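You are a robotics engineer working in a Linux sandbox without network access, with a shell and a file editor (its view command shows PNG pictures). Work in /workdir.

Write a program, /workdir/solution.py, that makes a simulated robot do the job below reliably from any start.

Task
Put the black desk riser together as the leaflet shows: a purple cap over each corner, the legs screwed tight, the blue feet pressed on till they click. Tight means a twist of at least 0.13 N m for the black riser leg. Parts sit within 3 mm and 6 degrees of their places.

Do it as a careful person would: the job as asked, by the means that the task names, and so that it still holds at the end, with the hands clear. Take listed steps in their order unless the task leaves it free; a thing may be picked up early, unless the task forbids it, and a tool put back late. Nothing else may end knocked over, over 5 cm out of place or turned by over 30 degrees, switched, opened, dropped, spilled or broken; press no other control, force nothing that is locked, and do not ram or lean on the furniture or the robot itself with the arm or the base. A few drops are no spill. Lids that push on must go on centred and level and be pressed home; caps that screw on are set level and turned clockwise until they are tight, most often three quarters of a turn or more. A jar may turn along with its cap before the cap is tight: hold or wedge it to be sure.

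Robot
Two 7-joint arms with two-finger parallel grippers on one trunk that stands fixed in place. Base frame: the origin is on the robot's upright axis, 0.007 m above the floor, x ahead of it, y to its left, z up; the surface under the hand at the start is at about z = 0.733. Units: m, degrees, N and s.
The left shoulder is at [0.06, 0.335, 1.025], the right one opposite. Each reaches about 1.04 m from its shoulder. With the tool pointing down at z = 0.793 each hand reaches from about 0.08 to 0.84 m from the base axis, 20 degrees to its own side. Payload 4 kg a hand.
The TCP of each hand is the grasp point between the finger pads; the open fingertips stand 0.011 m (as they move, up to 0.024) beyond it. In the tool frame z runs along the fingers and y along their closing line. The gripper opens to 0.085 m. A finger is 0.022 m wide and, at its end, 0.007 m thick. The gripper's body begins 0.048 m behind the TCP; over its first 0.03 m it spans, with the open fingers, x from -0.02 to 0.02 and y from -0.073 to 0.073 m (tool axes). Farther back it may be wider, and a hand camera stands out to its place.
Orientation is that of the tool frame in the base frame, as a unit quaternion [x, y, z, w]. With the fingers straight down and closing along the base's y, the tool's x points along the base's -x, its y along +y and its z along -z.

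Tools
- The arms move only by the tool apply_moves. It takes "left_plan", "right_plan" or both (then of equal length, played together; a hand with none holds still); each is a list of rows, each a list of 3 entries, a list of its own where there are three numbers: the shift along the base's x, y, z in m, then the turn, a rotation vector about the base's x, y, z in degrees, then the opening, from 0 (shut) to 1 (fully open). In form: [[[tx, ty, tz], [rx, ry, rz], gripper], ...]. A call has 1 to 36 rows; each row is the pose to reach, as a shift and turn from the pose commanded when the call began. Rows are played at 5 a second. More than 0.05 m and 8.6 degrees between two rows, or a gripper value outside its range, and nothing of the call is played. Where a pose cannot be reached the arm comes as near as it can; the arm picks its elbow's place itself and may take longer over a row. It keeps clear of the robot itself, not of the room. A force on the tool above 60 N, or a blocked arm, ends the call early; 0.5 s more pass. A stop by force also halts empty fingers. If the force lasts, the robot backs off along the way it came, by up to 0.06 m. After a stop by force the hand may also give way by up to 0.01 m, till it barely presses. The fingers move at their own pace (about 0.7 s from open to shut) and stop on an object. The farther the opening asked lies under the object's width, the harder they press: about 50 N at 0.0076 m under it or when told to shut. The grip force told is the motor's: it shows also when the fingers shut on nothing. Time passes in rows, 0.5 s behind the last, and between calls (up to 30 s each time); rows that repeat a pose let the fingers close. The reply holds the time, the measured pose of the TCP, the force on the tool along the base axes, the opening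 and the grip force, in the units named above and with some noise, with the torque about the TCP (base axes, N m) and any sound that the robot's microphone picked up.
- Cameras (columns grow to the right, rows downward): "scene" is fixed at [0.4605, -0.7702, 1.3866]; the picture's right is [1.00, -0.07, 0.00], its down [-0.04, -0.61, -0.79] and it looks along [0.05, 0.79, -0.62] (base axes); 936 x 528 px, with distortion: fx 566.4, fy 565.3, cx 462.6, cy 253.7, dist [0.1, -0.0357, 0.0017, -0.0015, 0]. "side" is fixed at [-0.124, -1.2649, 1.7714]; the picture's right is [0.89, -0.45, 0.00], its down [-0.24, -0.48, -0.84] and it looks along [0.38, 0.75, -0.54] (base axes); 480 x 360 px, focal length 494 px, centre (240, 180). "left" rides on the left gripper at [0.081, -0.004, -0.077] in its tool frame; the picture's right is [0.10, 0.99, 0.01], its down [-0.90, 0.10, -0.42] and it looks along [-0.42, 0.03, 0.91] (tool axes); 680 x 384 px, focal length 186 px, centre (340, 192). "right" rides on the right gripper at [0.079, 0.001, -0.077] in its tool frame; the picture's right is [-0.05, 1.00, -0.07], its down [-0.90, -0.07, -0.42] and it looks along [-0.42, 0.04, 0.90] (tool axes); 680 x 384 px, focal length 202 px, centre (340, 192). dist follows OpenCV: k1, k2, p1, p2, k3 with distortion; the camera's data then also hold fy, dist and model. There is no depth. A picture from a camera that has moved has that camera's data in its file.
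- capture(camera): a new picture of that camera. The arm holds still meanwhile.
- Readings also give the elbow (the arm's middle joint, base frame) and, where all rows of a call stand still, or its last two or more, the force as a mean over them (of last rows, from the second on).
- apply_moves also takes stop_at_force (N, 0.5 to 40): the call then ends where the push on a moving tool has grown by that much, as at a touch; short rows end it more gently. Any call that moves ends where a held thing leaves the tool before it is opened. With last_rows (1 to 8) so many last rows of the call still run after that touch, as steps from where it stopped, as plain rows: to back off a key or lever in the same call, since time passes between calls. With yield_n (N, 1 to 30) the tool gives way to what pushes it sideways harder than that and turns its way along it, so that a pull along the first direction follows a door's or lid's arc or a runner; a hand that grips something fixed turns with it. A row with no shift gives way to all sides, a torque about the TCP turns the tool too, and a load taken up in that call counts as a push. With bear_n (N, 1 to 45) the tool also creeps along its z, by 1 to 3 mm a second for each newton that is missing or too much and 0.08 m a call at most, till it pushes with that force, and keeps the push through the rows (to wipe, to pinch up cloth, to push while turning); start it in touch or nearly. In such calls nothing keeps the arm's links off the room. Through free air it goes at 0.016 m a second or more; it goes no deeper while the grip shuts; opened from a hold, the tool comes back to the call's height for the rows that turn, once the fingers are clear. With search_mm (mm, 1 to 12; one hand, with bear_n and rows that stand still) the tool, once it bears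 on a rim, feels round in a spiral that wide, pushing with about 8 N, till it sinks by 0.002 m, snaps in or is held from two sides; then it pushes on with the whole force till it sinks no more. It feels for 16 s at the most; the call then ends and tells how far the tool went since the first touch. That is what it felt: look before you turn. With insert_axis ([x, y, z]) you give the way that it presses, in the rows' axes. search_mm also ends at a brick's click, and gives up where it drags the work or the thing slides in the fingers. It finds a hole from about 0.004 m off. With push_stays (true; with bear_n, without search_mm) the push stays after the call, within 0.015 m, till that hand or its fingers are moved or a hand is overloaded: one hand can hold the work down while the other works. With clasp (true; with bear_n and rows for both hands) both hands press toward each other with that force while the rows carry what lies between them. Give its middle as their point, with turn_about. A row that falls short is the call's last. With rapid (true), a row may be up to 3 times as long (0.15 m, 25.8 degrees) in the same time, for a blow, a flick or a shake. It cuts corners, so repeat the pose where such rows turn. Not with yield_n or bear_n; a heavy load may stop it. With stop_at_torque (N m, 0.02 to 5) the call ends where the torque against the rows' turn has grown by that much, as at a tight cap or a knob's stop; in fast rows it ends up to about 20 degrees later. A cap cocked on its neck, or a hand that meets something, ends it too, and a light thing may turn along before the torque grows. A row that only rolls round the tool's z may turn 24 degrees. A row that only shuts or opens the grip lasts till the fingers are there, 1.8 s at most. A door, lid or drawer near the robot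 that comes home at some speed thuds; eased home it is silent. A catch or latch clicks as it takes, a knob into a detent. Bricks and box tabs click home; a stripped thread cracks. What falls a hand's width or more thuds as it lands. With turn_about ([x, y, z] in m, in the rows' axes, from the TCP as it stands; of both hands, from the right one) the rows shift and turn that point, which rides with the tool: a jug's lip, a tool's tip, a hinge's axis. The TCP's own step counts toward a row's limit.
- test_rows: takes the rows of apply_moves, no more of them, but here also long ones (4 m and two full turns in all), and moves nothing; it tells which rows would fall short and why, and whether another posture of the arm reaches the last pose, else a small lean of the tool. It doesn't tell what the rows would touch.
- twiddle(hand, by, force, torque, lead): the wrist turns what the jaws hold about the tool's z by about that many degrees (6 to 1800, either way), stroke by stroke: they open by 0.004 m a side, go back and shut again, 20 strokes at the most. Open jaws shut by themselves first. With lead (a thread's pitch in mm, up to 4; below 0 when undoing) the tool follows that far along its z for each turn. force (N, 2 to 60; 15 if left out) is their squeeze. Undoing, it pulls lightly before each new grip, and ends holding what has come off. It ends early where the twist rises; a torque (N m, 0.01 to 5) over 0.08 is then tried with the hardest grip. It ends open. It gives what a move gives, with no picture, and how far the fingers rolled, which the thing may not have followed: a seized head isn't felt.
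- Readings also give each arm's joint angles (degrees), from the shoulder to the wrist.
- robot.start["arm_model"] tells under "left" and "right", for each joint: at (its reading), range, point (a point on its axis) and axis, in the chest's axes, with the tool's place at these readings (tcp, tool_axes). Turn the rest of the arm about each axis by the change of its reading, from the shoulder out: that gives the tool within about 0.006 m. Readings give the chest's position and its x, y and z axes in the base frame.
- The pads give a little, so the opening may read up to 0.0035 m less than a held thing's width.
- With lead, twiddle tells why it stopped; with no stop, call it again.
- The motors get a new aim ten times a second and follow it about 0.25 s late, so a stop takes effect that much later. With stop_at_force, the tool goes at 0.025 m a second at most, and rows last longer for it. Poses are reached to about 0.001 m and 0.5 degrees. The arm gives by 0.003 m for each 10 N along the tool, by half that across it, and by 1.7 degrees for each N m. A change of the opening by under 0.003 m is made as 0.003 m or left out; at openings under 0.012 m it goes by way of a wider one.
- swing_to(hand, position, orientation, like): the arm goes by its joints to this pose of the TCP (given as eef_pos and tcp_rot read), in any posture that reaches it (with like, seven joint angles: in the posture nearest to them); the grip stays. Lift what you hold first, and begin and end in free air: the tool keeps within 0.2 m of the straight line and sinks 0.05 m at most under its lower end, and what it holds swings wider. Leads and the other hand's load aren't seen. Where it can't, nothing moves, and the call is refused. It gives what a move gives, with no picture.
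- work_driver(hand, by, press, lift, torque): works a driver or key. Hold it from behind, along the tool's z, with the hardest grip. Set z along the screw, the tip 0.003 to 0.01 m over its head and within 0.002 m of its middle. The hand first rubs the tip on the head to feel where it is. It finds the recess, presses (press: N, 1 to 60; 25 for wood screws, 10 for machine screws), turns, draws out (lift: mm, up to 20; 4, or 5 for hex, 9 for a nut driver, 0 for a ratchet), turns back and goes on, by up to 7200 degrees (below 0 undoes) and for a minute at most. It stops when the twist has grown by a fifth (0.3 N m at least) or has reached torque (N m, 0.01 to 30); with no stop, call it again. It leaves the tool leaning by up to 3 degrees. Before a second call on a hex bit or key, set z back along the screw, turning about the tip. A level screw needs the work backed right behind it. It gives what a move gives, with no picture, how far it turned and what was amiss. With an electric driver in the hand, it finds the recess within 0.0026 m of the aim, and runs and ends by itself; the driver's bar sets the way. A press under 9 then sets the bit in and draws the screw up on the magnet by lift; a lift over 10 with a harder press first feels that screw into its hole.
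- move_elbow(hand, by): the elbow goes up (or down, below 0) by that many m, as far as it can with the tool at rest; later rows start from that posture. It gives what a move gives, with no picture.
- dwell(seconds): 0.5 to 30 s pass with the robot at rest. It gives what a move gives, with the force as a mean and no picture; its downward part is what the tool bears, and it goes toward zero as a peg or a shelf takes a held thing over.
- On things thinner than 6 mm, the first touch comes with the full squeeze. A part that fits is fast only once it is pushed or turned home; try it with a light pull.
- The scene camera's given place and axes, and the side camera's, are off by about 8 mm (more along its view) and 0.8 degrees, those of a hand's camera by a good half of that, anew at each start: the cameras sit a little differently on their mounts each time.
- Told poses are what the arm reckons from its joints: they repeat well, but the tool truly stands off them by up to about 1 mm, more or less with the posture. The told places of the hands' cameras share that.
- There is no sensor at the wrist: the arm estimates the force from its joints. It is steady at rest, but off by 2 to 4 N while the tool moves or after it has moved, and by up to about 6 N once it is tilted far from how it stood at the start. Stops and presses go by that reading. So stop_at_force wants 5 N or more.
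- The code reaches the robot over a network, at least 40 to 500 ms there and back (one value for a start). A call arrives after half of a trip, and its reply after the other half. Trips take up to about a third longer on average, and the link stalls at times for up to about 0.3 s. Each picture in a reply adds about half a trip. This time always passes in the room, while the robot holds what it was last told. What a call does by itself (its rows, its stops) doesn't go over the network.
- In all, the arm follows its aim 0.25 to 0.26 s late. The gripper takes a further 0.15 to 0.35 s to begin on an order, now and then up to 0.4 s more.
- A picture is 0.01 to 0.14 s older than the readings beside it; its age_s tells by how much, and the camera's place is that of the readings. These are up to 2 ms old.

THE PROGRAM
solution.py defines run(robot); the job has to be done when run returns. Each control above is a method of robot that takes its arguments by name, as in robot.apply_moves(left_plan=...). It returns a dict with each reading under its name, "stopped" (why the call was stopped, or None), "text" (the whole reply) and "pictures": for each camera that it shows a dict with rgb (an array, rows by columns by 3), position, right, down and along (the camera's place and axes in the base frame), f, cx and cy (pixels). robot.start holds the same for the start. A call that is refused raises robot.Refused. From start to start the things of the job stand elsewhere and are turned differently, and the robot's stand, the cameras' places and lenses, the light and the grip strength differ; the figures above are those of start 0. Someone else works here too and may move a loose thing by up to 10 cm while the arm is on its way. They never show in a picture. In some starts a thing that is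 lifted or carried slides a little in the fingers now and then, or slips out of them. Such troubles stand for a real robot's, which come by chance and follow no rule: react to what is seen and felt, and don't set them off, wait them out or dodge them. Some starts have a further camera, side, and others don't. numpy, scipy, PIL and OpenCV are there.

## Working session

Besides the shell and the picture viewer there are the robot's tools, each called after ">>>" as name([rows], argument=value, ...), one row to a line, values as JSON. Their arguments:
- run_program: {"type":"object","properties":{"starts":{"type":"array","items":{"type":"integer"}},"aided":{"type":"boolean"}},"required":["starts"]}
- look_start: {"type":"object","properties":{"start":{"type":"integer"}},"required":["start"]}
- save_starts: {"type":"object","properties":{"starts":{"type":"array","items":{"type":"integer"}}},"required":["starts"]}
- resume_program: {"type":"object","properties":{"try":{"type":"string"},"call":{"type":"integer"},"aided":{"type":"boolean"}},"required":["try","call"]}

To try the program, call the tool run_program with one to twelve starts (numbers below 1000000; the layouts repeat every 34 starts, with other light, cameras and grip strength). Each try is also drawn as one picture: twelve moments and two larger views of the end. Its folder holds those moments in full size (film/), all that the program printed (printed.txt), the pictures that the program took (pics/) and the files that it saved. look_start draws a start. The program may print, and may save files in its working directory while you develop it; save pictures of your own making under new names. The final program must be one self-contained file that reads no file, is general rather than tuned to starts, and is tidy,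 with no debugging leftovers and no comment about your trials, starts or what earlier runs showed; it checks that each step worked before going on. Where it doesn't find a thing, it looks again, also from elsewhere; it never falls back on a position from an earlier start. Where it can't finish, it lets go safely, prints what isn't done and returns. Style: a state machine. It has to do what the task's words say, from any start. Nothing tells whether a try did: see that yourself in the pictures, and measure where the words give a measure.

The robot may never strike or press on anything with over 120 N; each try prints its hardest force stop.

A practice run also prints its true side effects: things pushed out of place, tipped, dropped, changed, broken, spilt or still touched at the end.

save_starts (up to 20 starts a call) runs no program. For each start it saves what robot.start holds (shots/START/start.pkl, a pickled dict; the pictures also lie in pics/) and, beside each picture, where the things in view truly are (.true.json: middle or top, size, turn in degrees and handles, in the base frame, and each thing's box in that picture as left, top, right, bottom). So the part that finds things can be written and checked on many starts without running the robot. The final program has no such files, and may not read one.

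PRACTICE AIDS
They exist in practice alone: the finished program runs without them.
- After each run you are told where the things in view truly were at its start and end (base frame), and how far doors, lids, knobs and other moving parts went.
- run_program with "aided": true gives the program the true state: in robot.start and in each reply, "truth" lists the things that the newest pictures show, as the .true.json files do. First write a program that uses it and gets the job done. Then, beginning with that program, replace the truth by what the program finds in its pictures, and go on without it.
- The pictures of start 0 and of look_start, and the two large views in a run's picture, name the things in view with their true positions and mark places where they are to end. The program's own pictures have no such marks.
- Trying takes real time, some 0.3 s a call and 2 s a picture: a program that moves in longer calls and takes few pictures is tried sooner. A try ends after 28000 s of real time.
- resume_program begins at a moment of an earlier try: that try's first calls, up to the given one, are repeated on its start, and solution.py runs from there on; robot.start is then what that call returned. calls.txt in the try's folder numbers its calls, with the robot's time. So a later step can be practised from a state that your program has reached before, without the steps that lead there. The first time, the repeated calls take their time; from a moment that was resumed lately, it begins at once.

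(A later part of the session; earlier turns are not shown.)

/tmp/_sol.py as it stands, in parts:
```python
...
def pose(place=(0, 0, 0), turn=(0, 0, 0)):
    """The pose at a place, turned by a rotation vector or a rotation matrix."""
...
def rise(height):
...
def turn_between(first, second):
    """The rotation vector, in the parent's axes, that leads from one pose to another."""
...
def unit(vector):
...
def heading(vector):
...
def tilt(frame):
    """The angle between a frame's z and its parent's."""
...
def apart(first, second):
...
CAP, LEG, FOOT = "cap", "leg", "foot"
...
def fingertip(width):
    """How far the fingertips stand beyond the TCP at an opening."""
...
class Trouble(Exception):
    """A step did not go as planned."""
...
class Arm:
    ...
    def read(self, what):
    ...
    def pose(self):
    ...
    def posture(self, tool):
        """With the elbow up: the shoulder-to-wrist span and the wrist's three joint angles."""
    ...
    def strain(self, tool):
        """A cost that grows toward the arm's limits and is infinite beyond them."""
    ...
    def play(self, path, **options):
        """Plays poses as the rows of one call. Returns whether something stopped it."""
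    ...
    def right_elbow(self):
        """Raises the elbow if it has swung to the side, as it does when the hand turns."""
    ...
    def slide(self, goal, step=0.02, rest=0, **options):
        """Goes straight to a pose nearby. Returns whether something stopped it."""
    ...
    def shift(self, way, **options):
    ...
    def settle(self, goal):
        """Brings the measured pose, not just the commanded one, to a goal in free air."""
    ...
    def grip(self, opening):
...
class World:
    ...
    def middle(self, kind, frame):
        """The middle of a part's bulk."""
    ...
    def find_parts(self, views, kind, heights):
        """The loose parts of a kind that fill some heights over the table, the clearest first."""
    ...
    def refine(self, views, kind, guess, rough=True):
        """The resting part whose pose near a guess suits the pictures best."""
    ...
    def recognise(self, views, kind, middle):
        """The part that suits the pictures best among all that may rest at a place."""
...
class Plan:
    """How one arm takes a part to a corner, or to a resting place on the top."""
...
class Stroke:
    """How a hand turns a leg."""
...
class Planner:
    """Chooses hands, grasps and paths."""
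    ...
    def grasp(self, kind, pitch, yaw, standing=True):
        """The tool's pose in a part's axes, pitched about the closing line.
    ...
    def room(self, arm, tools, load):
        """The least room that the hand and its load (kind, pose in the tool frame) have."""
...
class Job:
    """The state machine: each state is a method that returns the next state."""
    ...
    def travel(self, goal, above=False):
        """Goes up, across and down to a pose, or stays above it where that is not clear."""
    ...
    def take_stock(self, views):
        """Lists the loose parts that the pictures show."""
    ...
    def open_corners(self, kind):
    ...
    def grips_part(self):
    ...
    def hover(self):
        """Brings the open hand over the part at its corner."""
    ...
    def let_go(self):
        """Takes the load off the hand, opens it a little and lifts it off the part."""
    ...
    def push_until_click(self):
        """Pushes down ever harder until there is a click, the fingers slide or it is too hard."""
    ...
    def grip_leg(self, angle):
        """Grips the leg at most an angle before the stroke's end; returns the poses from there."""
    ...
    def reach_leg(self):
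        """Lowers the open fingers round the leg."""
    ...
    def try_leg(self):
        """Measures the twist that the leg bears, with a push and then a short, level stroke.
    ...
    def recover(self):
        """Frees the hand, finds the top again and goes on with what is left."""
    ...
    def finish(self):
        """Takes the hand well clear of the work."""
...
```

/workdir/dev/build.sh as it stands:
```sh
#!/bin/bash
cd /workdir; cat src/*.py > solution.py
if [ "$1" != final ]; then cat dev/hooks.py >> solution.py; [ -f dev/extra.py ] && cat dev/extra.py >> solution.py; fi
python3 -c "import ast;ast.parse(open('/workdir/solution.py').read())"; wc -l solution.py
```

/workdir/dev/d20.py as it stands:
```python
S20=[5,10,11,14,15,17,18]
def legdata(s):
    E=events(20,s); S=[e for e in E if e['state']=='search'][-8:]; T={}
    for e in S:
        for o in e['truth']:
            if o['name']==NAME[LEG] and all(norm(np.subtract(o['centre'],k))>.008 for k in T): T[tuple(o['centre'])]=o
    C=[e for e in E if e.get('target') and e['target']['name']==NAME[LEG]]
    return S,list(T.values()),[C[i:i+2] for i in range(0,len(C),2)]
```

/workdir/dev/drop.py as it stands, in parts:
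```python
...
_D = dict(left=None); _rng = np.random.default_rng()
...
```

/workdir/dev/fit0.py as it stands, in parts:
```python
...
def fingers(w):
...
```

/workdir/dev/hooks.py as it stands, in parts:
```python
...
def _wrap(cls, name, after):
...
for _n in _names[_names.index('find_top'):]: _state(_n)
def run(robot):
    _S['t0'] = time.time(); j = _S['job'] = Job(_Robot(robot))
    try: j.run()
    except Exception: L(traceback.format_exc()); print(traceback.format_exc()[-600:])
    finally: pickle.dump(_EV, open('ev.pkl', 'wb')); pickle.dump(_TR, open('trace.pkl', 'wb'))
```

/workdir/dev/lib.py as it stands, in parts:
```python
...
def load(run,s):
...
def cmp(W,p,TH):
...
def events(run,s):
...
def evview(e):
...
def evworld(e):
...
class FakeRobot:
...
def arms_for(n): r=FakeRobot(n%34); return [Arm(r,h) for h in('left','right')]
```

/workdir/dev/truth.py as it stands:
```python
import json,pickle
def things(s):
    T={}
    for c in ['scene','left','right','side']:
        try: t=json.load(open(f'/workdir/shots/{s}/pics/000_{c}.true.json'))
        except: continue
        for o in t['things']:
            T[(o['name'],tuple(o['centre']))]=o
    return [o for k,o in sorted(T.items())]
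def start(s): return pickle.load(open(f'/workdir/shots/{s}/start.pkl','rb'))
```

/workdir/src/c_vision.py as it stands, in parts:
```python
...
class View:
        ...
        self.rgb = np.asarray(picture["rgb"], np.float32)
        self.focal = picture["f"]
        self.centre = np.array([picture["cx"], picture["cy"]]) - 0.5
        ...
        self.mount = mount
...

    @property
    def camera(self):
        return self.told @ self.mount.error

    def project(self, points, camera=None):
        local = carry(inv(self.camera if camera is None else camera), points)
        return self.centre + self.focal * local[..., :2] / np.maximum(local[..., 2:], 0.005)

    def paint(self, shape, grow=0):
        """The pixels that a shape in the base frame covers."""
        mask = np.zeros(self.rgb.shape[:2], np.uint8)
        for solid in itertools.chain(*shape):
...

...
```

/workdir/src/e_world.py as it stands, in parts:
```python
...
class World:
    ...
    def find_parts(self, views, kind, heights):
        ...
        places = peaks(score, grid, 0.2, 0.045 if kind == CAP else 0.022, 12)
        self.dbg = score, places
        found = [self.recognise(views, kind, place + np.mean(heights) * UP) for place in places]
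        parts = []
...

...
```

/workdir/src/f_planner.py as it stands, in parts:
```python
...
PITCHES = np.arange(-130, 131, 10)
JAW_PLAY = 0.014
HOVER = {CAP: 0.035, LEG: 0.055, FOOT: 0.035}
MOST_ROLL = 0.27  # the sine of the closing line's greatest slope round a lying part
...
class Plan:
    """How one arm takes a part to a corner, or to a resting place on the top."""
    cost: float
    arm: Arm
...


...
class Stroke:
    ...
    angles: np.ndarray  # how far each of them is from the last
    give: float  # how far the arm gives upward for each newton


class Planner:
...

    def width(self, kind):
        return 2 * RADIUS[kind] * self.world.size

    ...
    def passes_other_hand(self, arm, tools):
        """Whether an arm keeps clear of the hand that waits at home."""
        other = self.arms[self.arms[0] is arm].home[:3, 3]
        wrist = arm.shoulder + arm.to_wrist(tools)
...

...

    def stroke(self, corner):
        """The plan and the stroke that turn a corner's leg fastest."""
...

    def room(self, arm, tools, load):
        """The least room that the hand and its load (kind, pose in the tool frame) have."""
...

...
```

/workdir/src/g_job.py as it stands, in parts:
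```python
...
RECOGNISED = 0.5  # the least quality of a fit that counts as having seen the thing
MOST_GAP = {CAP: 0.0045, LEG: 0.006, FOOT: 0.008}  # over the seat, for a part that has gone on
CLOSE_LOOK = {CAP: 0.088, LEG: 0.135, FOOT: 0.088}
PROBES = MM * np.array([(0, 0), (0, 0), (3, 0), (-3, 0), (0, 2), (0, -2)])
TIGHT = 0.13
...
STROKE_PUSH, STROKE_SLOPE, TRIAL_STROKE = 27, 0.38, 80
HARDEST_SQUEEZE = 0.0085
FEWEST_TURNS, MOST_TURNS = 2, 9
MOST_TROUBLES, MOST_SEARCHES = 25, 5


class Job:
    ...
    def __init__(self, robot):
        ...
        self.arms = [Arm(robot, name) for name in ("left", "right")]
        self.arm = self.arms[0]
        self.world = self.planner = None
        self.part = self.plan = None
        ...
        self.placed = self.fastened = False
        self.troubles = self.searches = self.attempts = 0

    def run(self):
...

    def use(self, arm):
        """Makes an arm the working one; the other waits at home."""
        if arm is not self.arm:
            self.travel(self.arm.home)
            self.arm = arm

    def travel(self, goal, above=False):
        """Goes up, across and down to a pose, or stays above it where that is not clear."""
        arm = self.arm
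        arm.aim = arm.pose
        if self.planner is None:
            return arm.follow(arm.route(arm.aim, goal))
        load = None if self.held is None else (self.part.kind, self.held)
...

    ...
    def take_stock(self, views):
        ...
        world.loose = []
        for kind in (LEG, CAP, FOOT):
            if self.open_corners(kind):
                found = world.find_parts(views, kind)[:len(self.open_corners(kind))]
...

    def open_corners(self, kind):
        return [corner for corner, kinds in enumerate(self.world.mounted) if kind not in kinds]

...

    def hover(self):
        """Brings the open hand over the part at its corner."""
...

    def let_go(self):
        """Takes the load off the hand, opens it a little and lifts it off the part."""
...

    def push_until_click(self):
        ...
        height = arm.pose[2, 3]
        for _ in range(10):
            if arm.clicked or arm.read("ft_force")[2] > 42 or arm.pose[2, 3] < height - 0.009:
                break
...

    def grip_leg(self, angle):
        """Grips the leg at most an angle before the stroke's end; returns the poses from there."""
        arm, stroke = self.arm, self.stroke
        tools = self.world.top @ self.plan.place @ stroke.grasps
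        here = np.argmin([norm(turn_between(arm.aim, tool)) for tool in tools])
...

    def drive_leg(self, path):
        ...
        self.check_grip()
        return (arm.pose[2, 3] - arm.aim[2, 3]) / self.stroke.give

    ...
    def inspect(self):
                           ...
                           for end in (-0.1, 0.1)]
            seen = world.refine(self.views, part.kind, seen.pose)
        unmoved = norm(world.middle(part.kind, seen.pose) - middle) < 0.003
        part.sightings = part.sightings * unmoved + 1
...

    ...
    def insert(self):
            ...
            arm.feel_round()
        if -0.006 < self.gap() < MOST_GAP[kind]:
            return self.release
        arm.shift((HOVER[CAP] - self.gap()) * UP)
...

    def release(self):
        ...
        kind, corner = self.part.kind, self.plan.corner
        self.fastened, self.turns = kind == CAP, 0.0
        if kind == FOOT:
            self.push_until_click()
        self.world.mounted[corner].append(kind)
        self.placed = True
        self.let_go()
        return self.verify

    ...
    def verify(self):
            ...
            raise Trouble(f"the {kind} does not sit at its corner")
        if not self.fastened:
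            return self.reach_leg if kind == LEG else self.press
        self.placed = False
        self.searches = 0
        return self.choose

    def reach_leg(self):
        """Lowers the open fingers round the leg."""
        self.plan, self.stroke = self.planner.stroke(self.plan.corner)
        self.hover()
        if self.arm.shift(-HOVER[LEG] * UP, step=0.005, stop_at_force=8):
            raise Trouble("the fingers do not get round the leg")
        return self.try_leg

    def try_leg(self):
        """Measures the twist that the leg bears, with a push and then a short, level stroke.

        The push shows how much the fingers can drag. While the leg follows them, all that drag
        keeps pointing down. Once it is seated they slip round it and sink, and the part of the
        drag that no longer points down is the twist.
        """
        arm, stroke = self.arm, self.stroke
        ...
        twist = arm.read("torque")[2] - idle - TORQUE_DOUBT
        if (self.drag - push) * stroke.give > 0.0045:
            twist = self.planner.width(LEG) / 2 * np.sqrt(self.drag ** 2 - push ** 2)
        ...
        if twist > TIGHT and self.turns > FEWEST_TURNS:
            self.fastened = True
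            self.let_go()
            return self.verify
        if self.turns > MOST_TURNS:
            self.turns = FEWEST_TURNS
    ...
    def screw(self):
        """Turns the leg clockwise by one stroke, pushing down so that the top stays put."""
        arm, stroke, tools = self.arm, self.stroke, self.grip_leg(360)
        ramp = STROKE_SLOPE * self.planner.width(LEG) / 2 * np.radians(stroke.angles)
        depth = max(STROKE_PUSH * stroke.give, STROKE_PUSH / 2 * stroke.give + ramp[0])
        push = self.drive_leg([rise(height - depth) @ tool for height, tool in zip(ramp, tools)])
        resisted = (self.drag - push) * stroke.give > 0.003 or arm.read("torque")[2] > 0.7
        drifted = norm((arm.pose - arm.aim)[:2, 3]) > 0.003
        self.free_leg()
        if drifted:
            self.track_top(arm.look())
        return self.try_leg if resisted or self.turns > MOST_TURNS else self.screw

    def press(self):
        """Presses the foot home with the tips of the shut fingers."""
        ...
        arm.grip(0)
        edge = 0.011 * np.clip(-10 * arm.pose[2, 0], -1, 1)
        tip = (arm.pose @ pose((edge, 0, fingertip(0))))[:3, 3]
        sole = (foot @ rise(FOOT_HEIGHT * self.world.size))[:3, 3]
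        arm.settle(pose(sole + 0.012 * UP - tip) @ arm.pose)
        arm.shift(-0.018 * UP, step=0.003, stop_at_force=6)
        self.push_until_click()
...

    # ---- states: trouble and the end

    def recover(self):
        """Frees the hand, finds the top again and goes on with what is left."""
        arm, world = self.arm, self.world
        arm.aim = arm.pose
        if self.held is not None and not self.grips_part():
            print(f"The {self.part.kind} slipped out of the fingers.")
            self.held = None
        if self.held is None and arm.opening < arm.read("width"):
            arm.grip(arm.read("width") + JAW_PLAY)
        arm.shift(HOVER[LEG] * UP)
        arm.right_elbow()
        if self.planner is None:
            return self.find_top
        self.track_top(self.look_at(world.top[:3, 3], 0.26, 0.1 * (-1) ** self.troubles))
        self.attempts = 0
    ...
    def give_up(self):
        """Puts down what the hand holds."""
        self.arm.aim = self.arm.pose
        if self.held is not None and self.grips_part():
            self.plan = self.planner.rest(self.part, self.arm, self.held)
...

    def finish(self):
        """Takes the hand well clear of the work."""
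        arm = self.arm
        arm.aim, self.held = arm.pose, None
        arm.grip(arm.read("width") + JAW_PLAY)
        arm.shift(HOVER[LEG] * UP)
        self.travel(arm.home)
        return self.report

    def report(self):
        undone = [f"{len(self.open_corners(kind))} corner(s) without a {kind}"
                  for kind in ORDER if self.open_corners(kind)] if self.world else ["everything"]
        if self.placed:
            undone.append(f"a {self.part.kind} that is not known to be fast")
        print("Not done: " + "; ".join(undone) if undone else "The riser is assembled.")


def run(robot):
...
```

```bash
cd /workdir && python3 - <<'E'
def edit(p, *pairs):
    s=open(p).read()
    for a,b in pairs:
        assert s.count(a)==1,(p,a,s.count(a)); s=s.replace(a,b)
    open(p,'w').write(s)
def between(p,a,b):
    s=open(p).read(); i=s.index(a); return s[i:s.index(b,i)]
open('/workdir/dev/ed.py','w').write('''def edit(p, *pairs):
    p='/workdir/src/'+p+'.py'; s=open(p).read()
    for a,b in pairs:
        if isinstance(a,tuple):
            assert s.count(a[0])==1,(p,a,s.count(a[0])); i=s.index(a[0]); s=s[:i]+b+s[s.index(a[1],i):]
        else:
            assert s.count(a)==1,(p,a,s.count(a)); s=s.replace(a,b)
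    open(p,'w').write(s)
''')
exec(open('/workdir/dev/ed.py').read())
edit('d_arm',
('(0.24, 0.35 * self.side, 1.1)','(0.25, 0.37 * self.side, 1.1)'),
('''    def look(self):
''','''    @property
    def at_home(self):
        return apart(self.pose, self.home) < 0.02

    @property
    def give(self):
        """How far the hand lags behind its aim for each newton that it pushes down."""
        return ARM_GIVE * norm((self.pose[:3, 3] - self.shoulder)[:2])

    def look(self):
'''),
('''        if not -0.13 < (self.read("elbow") - self.shoulder) @ across < 0.07:
''','''        outward = (self.read("elbow") - self.shoulder) @ across
        if not -0.13 < outward < 0.06 or abs(self.read("joint angles")[2]) > 24:
'''),
('len(batch) == 20 or norm(turn_between(self.aim, tool)) > 55','len(batch) == 12 or norm(turn_between(self.aim, tool)) > 45'),
('''    def relax(self):
''','''    def push_down(self, force):
        """Pushes harder by about a force. Returns whether the arm gave up."""
        return self.shift(force * self.give * self.pushing_way(), step=0.003, rest=1)

    def bear_down(self, force):
        """Pushes with a force that takes more lag than plain rows allow."""
        self.play([self.aim] * 10, bear_n=force, insert_axis=self.pushing_way().tolist())
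        self.aim = self.pose

    def pushing_way(self):
        """Where to aim so that a leaning hand pushes straight down and not also ahead."""
        return unit(-UP - 0.22 * self.pose[:3, 2] * (1, 1, 0))

    def relax(self):
'''),
('''    def swing_home(self):
''','''    def withdraw(self):
        """Lets go of whatever the fingers grip and lifts the hand off it."""
        if not self.at_home:
            self.slide(self.pose)
            if self.opening < self.read("width") - MM or self.read("grip_force") > 5:
                self.grip(self.read("width") + JAW_PLAY)
            self.shift(0.055 * UP)

    def swing_home(self):
'''),
('FULL_OPENING = 0.085\n','FULL_OPENING = 0.085\nJAW_PLAY = 0.014  # how much wider than a part the fingers open round it\n'))
edit('f_planner',
('JAW_PLAY = 0.014\n',''),
('    give: float  # how far the arm gives upward for each newton\n','    brace: Plan | None  # how the other hand steadies the riser meanwhile\n'),
('''    """How one arm takes a part to a corner, or to a resting place on the top."""
''','''    """How one arm holds a part, and the corner or resting place on the top where it ends."""
'''),
('''    def width(self, kind):
''','''    def other(self, arm):
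        return self.arms[self.arms[0] is arm]

    def width(self, kind):
'''),
('other = self.arms[self.arms[0] is arm].home[:3, 3]','other = self.other(arm).home[:3, 3]'),
(('    def stroke(self, corner):','    def room('),'''    def hold(self, arm, corner, away_from=None):
        """The plan to grip the uppermost part at a corner, leaving room toward another corner."""
        kind = self.world.mounted[corner][-1]
        seat = self.world.seat(corner, kind)
        grasps = np.array([self.grasp(kind, pitch, yaw) for yaw in YAWS
                           for pitch in range(-20, 40 if kind == CAP else 70, 10)])
        tools, usable = seat @ grasps, True
        if away_from is not None:
            toward = unit((self.world.seat(away_from, kind) - seat)[:3, 3])
            usable = (tools[:, :3, 0] @ toward < 0.3) & (tools[:, :3, 2] @ toward > -0.1)
        costs = self.costs(arm, kind, tools, usable, seat)
        return Plan(costs.min(), arm, grasps[costs.argmin()], inv(self.world.top) @ seat, corner)

    def brace(self, arm, corner):
        """The plan by which an arm steadies its end of the riser for work at a corner, or None."""
        work = self.world.seat(corner, CAP)
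        seats = enumerate(self.world.seat(other, CAP) for other in range(len(STUDS)))
        plans = [self.hold(arm, other, corner) for other, seat in seats
                 if apart(seat, work) > 0.2 and (seat - work)[1, 3] * arm.side > 0.1]
        return min((plan for plan in plans if plan.cost < 8), key=lambda plan: plan.cost,
                   default=None)

    def stroke(self, corner):
        """The plan and the stroke that turn a corner's leg fastest."""
        leg, place = self.world.seat(corner, LEG), self.world.seat(corner, LEG, pose())
        yaws, options = np.arange(112, -113, -8), []
        braces = {arm: self.brace(self.other(arm), corner) for arm in self.arms}
        for arm, pitch in itertools.product(self.arms, range(0, 60, 10)):
            outward = heading(leg[:3, 3] - arm.shoulder) - heading(leg[:3, 0])
            grasps = np.array([rise(0.004) @ self.grasp(LEG, pitch, outward + yaw) for yaw in yaws])
            good = ((self.costs(arm, LEG, leg @ grasps, ignored=leg) < 8)
                    & (arm.posture(leg @ grasps)[0] < 0.712))
            for usable, run in itertools.groupby(range(len(yaws)), key=lambda index: good[index]):
                run = list(run)
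                if usable and len(run) > 3:
                    cost = (pitch / 3 + arm.strain(leg @ grasps[run[0]]) - len(run)
                            + 20 * (braces[arm] is None))
                    run = run if pitch else run[::2]
                    options.append((Plan(cost, arm, grasps[run[len(run) // 2]], place, corner),
                                    Stroke(grasps[run], yaws[run] - yaws[run[-1]], braces[arm])))
        if not options:
            raise Trouble("no hand can turn the leg")
        return min(options, key=lambda option: option[0].cost)

'''))
edit('g_job',
('MOST_GAP = {CAP: 0.0045, LEG: 0.006, FOOT: 0.008}  # over the seat, for a part that has gone on\n',
 'MOST_GAP = {CAP: 0.0045, LEG: 0.006, FOOT: 0.008}  # over the seat, for a part that has gone on\nUNSEEN_SLIP = 0.0035  # so far a part may have slid in the fingers without showing it\n'),
('HARDEST_SQUEEZE = 0.0085\n','HARDEST_SQUEEZE, HARDEST_PUSH = 0.0085, 45\n'),
('MOST_TROUBLES, MOST_SEARCHES = 25, 5\n','MOST_TROUBLES, MOST_SEARCHES, MOST_FASTENINGS = 25, 5, 3\n'),
('''        self.troubles = self.searches = self.attempts = 0
''','''        self.troubles = self.searches = self.attempts = self.fastenings = 0
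        self.doubtful = []  # the kinds of the mounted parts that could not be made fast
'''),
(('    def use(self, arm):','    def travel('),'''    def use(self, arm):
        """Makes an arm the working one; the other waits at home."""
        self.arm = self.arms[self.arms[0] is arm]
        if not self.arm.at_home:
            self.travel(self.arm.home)
        self.arm = arm

'''),
(('        for kind in (LEG, CAP, FOOT):\n','    def open_corners'),'''        for kind, heights in [(LEG, TALL), (LEG, LOW), (CAP, LOW), (FOOT, LOW)]:
            count = len(self.open_corners(kind))
            found = [part for part in world.loose if part.kind == kind]
            if sum(part.quality > RECOGNISED + 0.15 for part in found) < count:
                found += world.find_parts(views, kind, heights)
                found.sort(key=lambda part: -part.quality)
                world.loose = ([part for part in world.loose if part.kind != kind]
                               + [part for part in found[:count] if part.quality > RECOGNISED - 0.1])

'''),
(('    def hover(self):','    def let_go('),'''    def hover(self, plan):
        """Brings a plan's open hand over the uppermost part at its corner."""
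        arm, kind = plan.arm, self.world.mounted[plan.corner][-1]
        self.arm, arm.opening = arm, self.planner.width(kind) + JAW_PLAY
        over = rise(HOVER[kind]) @ self.world.top @ plan.place @ plan.pick
        self.travel(over)
        arm.settle(over)

    def enclose(self, plan):
        """Lowers a plan's open hand round the uppermost part at its corner."""
        kind = self.world.mounted[plan.corner][-1]
        self.hover(plan)
        plan.arm.shift(-HOVER[kind] * UP, step=0.005, stop_at_force=8)
        if apart(plan.arm.pose, self.world.top @ plan.place @ plan.pick) > 0.003:
            raise Trouble(f"the fingers do not get round the mounted {kind}")

'''),
(('        for _ in range(10):\n            if arm.clicked','    def grip_leg('),'''        for _ in range(12):
            if (arm.clicked or arm.read("ft_force")[2] > HARDEST_PUSH
                    or arm.pose[2, 3] < height - 0.009 or arm.push_down(5)):
                break

'''),
('/ self.stroke.give','/ arm.give'),
('''            seen = world.refine(self.views, part.kind, seen.pose)
''','''            seen = world.recognise(self.views, part.kind, world.middle(part.kind, seen.pose))
'''),
('''        if -0.006 < self.gap() < MOST_GAP[kind]:
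''','''        if abs(self.gap()) < MOST_GAP[kind] + UNSEEN_SLIP:
'''),
('''        self.fastened, self.turns = kind == CAP, 0.0
        if kind == FOOT:
            self.push_until_click()
''','''        if kind == FOOT:
            self.push_until_click()
        self.fastened = self.arm.clicked if kind == FOOT else kind == CAP
        self.turns, self.fastenings = 0.0, 0
'''),
('''        if not self.fastened:
            return self.reach_leg if kind == LEG else self.press
        self.placed = False
''','''        if not self.fastened:
            self.fastenings += 1
            if self.fastenings <= MOST_FASTENINGS:
                return self.reach_leg if kind == LEG else self.press
            self.doubtful.append(kind)
        self.placed = False
'''),
(('    def reach_leg(self):','    def try_leg('),'''    def reach_leg(self):
        """Puts one hand round the leg while the other grips the riser at its far end."""
        self.plan, self.stroke = self.planner.stroke(self.plan.corner)
        brace = self.stroke.brace
        if brace is None:
            self.use(self.plan.arm)
            self.enclose(self.plan)
            return self.try_leg
        for plan in sorted([self.plan, brace], key=lambda plan: plan.arm is not self.arm):
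            self.enclose(plan)
        brace.arm.grip(self.planner.width(self.world.mounted[brace.corner][-1]) - 0.002)
        self.arm = self.plan.arm
        return self.try_leg

'''),
('''        arm, stroke = self.arm, self.stroke
        tools = rise(-STROKE_PUSH * stroke.give)''','''        arm = self.arm
        tools = rise(-STROKE_PUSH * arm.give)'''),
('if (self.drag - push) * stroke.give > 0.0045','if (self.drag - push) * arm.give > 0.0045'),
('''            self.fastened = True
            self.let_go()
            return self.verify
''','''            self.fastened = True
            return self.leave_leg
'''),
('''pushing down so that the top stays put."""''','''with the fingers dragging down along it."""'''),
('depth = max(STROKE_PUSH * stroke.give, STROKE_PUSH / 2 * stroke.give + ramp[0])','depth = max(STROKE_PUSH * arm.give, STROKE_PUSH / 2 * arm.give + ramp[0])'),
('resisted = (self.drag - push) * stroke.give','resisted = (self.drag - push) * arm.give'),
('''        if drifted:
''','''        if drifted and stroke.brace is None:
'''),
(('    def press(self):','    # ---- states: trouble'),'''    def leave_leg(self):
        for arm in self.arms:
            arm.withdraw()
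        self.use(self.arm)
        return self.verify

    def press(self):
        """Presses the foot home with the tips of the shut fingers."""
        plan = min((self.planner.hold(arm, self.plan.corner) for arm in self.arms),
                   key=lambda plan: plan.cost)
        if np.isinf(plan.cost):
            raise Trouble("no hand can press the foot")
        arm, foot = plan.arm, self.world.top @ plan.place
        self.use(arm)
        self.hover(plan)
        arm.grip(0)
        edge = 0.011 * np.clip(-10 * arm.pose[2, 0], -1, 1)
        tip = (arm.pose @ pose((edge, 0, fingertip(0))))[:3, 3]
        sole = (foot @ rise(FOOT_HEIGHT * self.world.size))[:3, 3]
        arm.settle(pose(sole + 0.012 * UP - tip) @ arm.pose)
        arm.clicked = False
        arm.shift(-0.018 * UP, step=0.003, stop_at_force=6)
        self.push_until_click()
        if not arm.clicked and abs(arm.pose[2, 3] - (pose(sole - tip) @ over)[2, 3]) < 0.008:
            arm.bear_down(HARDEST_PUSH)
        self.fastened = arm.clicked
        arm.slide(over)
        return self.verify

'''.replace('''        edge = 0.011 * np.clip(-10 * arm.pose[2, 0], -1, 1)
        tip = (arm.pose @ pose((edge, 0, fingertip(0))))[:3, 3]
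        sole = (foot @ rise(FOOT_HEIGHT * self.world.size))[:3, 3]
        arm.settle(pose(sole + 0.012 * UP - tip) @ arm.pose)
''','''        over = arm.pose
        tip = over @ pose((0.011 * np.clip(-10 * over[2, 0], -1, 1), 0, fingertip(0)))
        touch = pose((foot @ rise(FOOT_HEIGHT * self.world.size) - tip)[:3, 3]) @ over
        arm.settle(rise(0.012) @ touch)
''').replace("abs(arm.pose[2, 3] - (pose(sole - tip) @ over)[2, 3]) < 0.008","apart(arm.pose, touch) < 0.01")),
(('    def recover(self):','        if self.planner is None:\n            return self.find_top'),'''    def recover(self):
        """Frees the hands, finds the top again and goes on with what is left."""
        world = self.world
        if self.held is not None and not self.grips_part():
            print(f"The {self.part.kind} slipped out of the fingers.")
            self.held = None
        for arm in self.arms:
            if arm is self.arm and self.held is not None:
                arm.shift(HOVER[LEG] * UP)
            else:
                arm.withdraw()
            arm.right_elbow()
        self.use(self.arm)
'''),
('''        self.arm.aim = self.arm.pose
        if self.held is not None and self.grips_part():''','''        if self.held is not None and self.grips_part():'''),
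(('    def finish(self):','\n\ndef run(robot)'),'''    def finish(self):
        """Takes the hands well clear of the work."""
        self.held = None
        for arm in self.arms:
            arm.withdraw()
        for arm in self.arms:
            self.use(arm)
        return self.report

    def report(self):
        undone = [f"{len(self.open_corners(kind))} corner(s) without a {kind}"
                  for kind in ORDER if self.open_corners(kind)] if self.world else ["everything"]
        if self.placed:
            self.doubtful.append(self.part.kind)
        undone += [f"a {kind} that is not known to be fast" for kind in self.doubtful]
        print("Not done: " + "; ".join(undone) if undone else "The riser is assembled.")
'''))
edit('e_world',('        self.dbg = score, places\n',''))
E
grep -n "stroke.give\|self.hover()" src/*.py; cat dev/plantest.py | head -40; cat /tmp/mkw.py
```

```text
exec(open('/workdir/dev/lib.py').read())
import copy
np.set_printoptions(precision=0)
D=pickle.load(open('/workdir/dev/worlds12.pkl','rb')); mode=sys.argv[1]; N=int(sys.argv[2]); rng=np.random.default_rng(1)
kind={'lie':FOOT,'up':FOOT,'own':FOOT,'leg':LEG,'cap':CAP,'capside':CAP,'capok':CAP}[mode]; res=[]; t0=time.time(); np_=0
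for s in S12:
  out=[]
  for n in range(N):
    W=evworld(copy.deepcopy(D[s])); arms=arms_for(s); P=Planner(W,arms)
    mine=[p for p in W.loose if p.kind==kind]; rng.shuffle(mine); k=rng.integers(0,4); order=rng.permutation(4)
    if mode=='own':
        mine.sort(key=lambda p:lies(p.pose)); k=3
        if not lies(mine[-1].pose): continue
    W.mounted=[list(ORDER[:ORDER.index(kind)])+([kind] if c in order[:k] else []) for c in range(4)]
    W.loose=[p for p in W.loose if ORDER.index(p.kind)>ORDER.index(kind)]+mine[k:]; p=mine[-1]
    while mode!='own':
        a=rng.uniform(); c=p.pose[:3,3]*a+(1-a)*W.seat(order[3],kind)[:3,3]+rng.normal(0,.05,3); c[2]=W.table
        if (np.abs((inv(W.top)@pose(c))[:2,3])<np.array(TOP_HALF)*W.size).all(): c[2]=W.top[2,3]
        f=pose(c,(0,0,rng.uniform(0,360)))
        if mode=='up': f=f@rise(24*W.size)@FLIP
        elif mode=='cap': f=f@rise(17*W.size)@FLIP
        elif mode=='capok': f=f@rise(11*W.size)
        elif mode=='capside': f=f@rise(31.6*W.size)@pose(turn=(0,90,0))
        else: f=f@pose((0,0,RADIUS[kind]*W.size),(0,-90,0))@rise(-HEIGHT[kind]/2*W.size)
        pts=carry(f,W.part_points(kind)); ob=W.obstacles(p.pose); ob=ob[ob[:,2]>c[2]+.002]
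        if c[0]>.3 and (inv(W.leaflet@pose(turn=(30,0,0)))@pose(c))[1,3]<-.015 and norm(pts[:,None]-ob[None],axis=2).min()>.008: p.pose=f; break
    o=''; ok=False; first=p.pose.copy()
    for step in range(5):
        if p.kind!=CAP and lies(p.pose): p.pose=p.pose@spin(heading(p.pose[2,:2]))
        pl=P.plan(p,list(order[k:]),arms[0]); np_+=1
        if pl is None: o+='NONE'+(str(first[:2,3]*1000)+'%.0f'%heading(first[:3,2]) if step==0 else ''); break
        o+='%s%d/%.0f'%(pl.arm.name[0],round(180-tilt(pl.pick)),pl.cost)
        if pl.corner is not None: ok=True; break
        o+='>'; p.pose=W.top@pl.place
    res.append(ok); out.append(o)
  if out: print(s,'  '.join(out))
print(np.mean(res),(time.time()-t0)/np_)
exec(open('/workdir/dev/lib.py').read())
class R: pass
D={}
for s in S12:
    V,top,size=survey12(s); r=R(); r.start=start(s); J=Job(r); W=J.world=World(top,size); W.find_leaflet(V); J.take_stock(V)
    D[s]=dict(world=dict(top=W.top, size=W.size, table=W.table, leaflet=W.leaflet, mounted=[list(m) for m in W.mounted], loose=[(p.kind, W.right_way_round(V,p)) for p in W.loose]))
pickle.dump(D,open('/workdir/dev/worlds12.pkl','wb'))
```

```bash
cd /workdir && cat > dev/stocktest.py <<'E'
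exec(open('/workdir/dev/lib.py').read())
D=pickle.load(open('/workdir/dev/worlds12.pkl','rb')); 
for run,ss in [(16,[0]),(17,[1]),(18,[2,4,6,7,9,13,19,23,24,26,29,31]),(20,[5,8,10,11,14,15,17,18])]:
  for s in ss:
    E=events(run,s); w=[e for e in E if e['world']][0]; F=[e for e in E if e['state']=='find_top']
    err={h:[e for e in E if e['hand']==h][-1]['error'] for h in('left','right')}
    for e in F: e['error']=err[e['hand']]
    V=[evview(e) for e in F]; J=Job(FakeRobot(s)); W=J.world=evworld(w); t=time.time(); J.take_stock(V); T=things(s)
    print(s,'%.0fs'%(time.time()-t),len(W.loose),[cmp(W,p,T) for p in W.loose if p.quality<.7 or 'X' in cmp(W,p,T)], 'legs min q %.2f'%min(p.quality for p in W.loose if p.kind==LEG))
    D[s]=dict(world=w['world'])
pickle.dump(D,open('/workdir/dev/worlds.pkl','wb'))
E
python3 dev/stocktest.py
cat > /tmp/st.py <<'E'
exec(open('/workdir/dev/lib.py').read())
import copy
D=pickle.load(open('/workdir/dev/worlds.pkl','rb'))
for s in sorted(D):
    o=[]
    for c in range(4):
      for legs in (0,1):
        W=evworld(copy.deepcopy(D[s])); P=Planner(W,arms_for(s)); W.loose=[p for p in W.loose if p.kind==FOOT or p.kind==LEG and not legs]
        W.mounted=[[CAP]+[LEG]*(legs or k==c) for k in range(4)]
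        pl,st=P.stroke(c); o.append('%s%d/%d:%s'%(pl.arm.name[0],round(180-tilt(pl.pick)),st.angles[0],'%d(%.0f)'%(st.brace.corner,st.brace.cost) if st.brace else 'NONE'))
    print(s,' '.join(o))
E
python3 /tmp/st.py
```

```text
0 6s 12 [] legs min q 0.85
1 5s 12 [] legs min q 0.92
2 5s 12 [] legs min q 0.92
4 5s 12 [] legs min q 0.94
6 4s 12 [] legs min q 0.88
7 5s 12 [] legs min q 0.92
9 5s 12 [] legs min q 0.96
13 5s 12 [] legs min q 0.83
19 5s 12 [] legs min q 0.89
23 5s 12 [] legs min q 0.86
24 5s 12 [] legs min q 0.88
26 5s 12 [] legs min q 0.86
29 4s 12 [] legs min q 0.91
31 5s 12 [] legs min q 0.91
5 5s 12 [] legs min q 0.96
8 4s 12 ['q0.69 e6.1 t20/22 y95'] legs min q 0.94
10 4s 12 [] legs min q 0.78
11 5s 12 [] legs min q 0.83
14 4s 12 [] legs min q 0.93
15 5s 12 [] legs min q 0.89
17 5s 12 ['q0.66 e0.6 t0/0'] legs min q 0.89
18 5s 12 [] legs min q 0.94
0 r0/224:1(2) r0/224:2(0) l0/224:0(2) l0/224:0(0) l0/224:0(2) l0/224:0(0) r0/224:1(2) r0/224:2(0)
1 r0/224:1(2) r0/224:1(0) l0/224:0(2) l0/224:0(0) l0/224:3(2) l0/224:0(0) r0/224:1(2) r0/224:1(0)
2 r0/224:2(2) r0/224:2(0) l0/224:3(2) l0/224:3(0) l0/224:3(2) l0/224:3(0) r0/224:2(2) r0/224:2(0)
3 r0/224:2(2) r0/224:1(0) l0/224:0(2) l0/224:0(0) l0/224:0(2) l0/224:0(0) r0/224:2(2) r0/224:1(0)
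4 r0/224:1(2) r0/224:2(0) l0/224:3(2) l0/224:0(0) l0/224:3(2) l0/224:0(0) r0/224:1(2) r0/224:2(0)
5 r0/224:2(2) r0/224:2(0) r0/224:NONE r0/224:NONE l0/224:0(2) l0/224:0(0) r0/224:2(2) r0/224:2(0)
6 r20/112:1(2) r20/112:1(0) l0/224:3(2) l0/224:3(0) l0/224:3(2) l0/224:3(0) r0/224:1(2) r0/224:1(0)
7 r10/128:1(2) r10/128:1(0) l0/224:0(2) l0/224:3(0) l0/224:3(2) l0/224:3(0) r0/224:1(2) r0/224:1(0)
8 r0/224:2(2) r0/224:2(0) l0/224:0(2) l0/224:3(0) l0/224:3(2) l0/224:3(0) r0/224:2(2) r0/224:2(0)
9 r0/224:2(2) r0/224:2(0) l10/144:0(2) l10/144:0(0) l0/224:0(2) l0/224:0(0) r0/224:2(2) r0/224:2(0)
10 r0/224:1(2) r0/224:2(0) l0/224:0(2) l0/224:3(0) l0/224:0(2) l0/224:3(0) r0/224:1(2) r0/224:2(0)
11 r0/224:2(2) r0/224:2(0) l0/224:0(2) l0/224:0(0) l0/224:0(2) l0/224:0(0) r0/224:2(2) r0/224:2(0)
12 r40/96:2(2) r40/96:2(0) l0/224:3(2) l0/224:3(0) l0/224:3(2) l0/224:3(0) r0/224:2(2) r0/224:2(0)
13 r0/224:2(2) r0/224:2(0) l10/128:3(2) l10/128:0(0) l0/224:3(2) l0/224:0(0) r0/224:2(2) r0/224:2(0)
14 r0/224:2(2) r0/224:1(0) l0/224:0(2) l0/224:0(0) l0/224:0(2) l0/224:0(0) r0/224:2(2) r0/224:1(0)
15 r0/224:2(2) r0/224:2(0) l0/224:0(2) l0/224:0(0) l0/224:0(2) l0/224:0(0) r0/224:2(2) r0/224:2(0)
16 r0/224:1(2) r0/224:2(0) l0/224:0(2) l0/224:3(0) l0/224:3(2) l0/224:3(0) r0/224:1(2) r0/224:2(0)
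17 r0/224:1(2) r0/224:2(0) l0/224:3(2) l0/224:0(0) l0/224:3(2) l0/224:0(0) r0/224:1(2) r0/224:2(0)
18 r0/224:2(2) r0/224:2(0) l0/224:0(2) l0/224:0(0) l0/224:3(2) l0/224:0(0) r0/224:2(2) r0/224:2(0)
19 r40/48:1(2) r40/48:1(0) l0/224:3(2) l0/224:3(0) l0/224:3(2) l0/224:3(0) l0/224:NONE l0/224:NONE
23 r20/112:1(2) r20/112:2(0) l0/224:3(2) l0/224:3(0) l0/224:3(2) l0/224:3(0) r0/224:2(2) r0/224:2(0)
24 r0/224:2(2) r0/224:2(0) l20/96:3(2) l20/96:0(0) l0/224:3(2) l0/224:0(0) r0/224:2(2) r0/224:2(0)
26 r20/96:2(2) r20/96:2(0) l20/128:3(2) l20/128:3(0) l0/224:3(2) l0/224:3(0) r0/224:2(2) r0/224:2(0)
27 r0/224:1(2) r0/224:2(0) l0/224:3(2) l0/224:3(0) l0/224:3(2) l0/224:3(0) r0/224:1(2) r0/224:2(0)
28 r20/128:2(2) r20/128:1(0) l0/224:3(2) l0/224:3(0) l0/224:3(2) l0/224:3(0) r0/224:2(2) r0/224:1(0)
29 r20/112:2(2) r20/112:2(0) l20/128:3(2) l20/128:3(0) l0/224:3(2) l0/224:3(0) r0/224:2(2) r0/224:2(0)
31 r0/224:1(2) r0/224:2(0) l0/224:3(2) l0/224:3(0) l0/224:3(2) l0/224:3(0) r0/224:1(2) r0/224:2(0)
32 r0/224:2(2) r0/224:2(0) l20/128:0(2) l20/128:0(0) l0/224:0(2) l0/224:0(0) r0/224:2(2) r0/224:2(0)
```

```bash
cd /workdir
cat dev/extra0.py dev/drop.py > dev/extra.py; cat >> dev/extra.py <<'E'
_D['leg'] = int(_rng.integers(0, 4))
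def _picked(j, r):
    if j.part.kind == LEG:
        if _D['leg'] == 0: _D['left'] = int(_rng.integers(3, 12))
        _D['leg'] -= 1
_wrap(Job, 'pick_up', _picked)
_puc = Job.push_until_click
Job.push_until_click = lambda j: None if _S['state'] == 'release' and j.plan.corner < 2 else _puc(j)
E
dev/build.sh; cp -r src /tmp/src_022
```

```text
1829 solution.py
```

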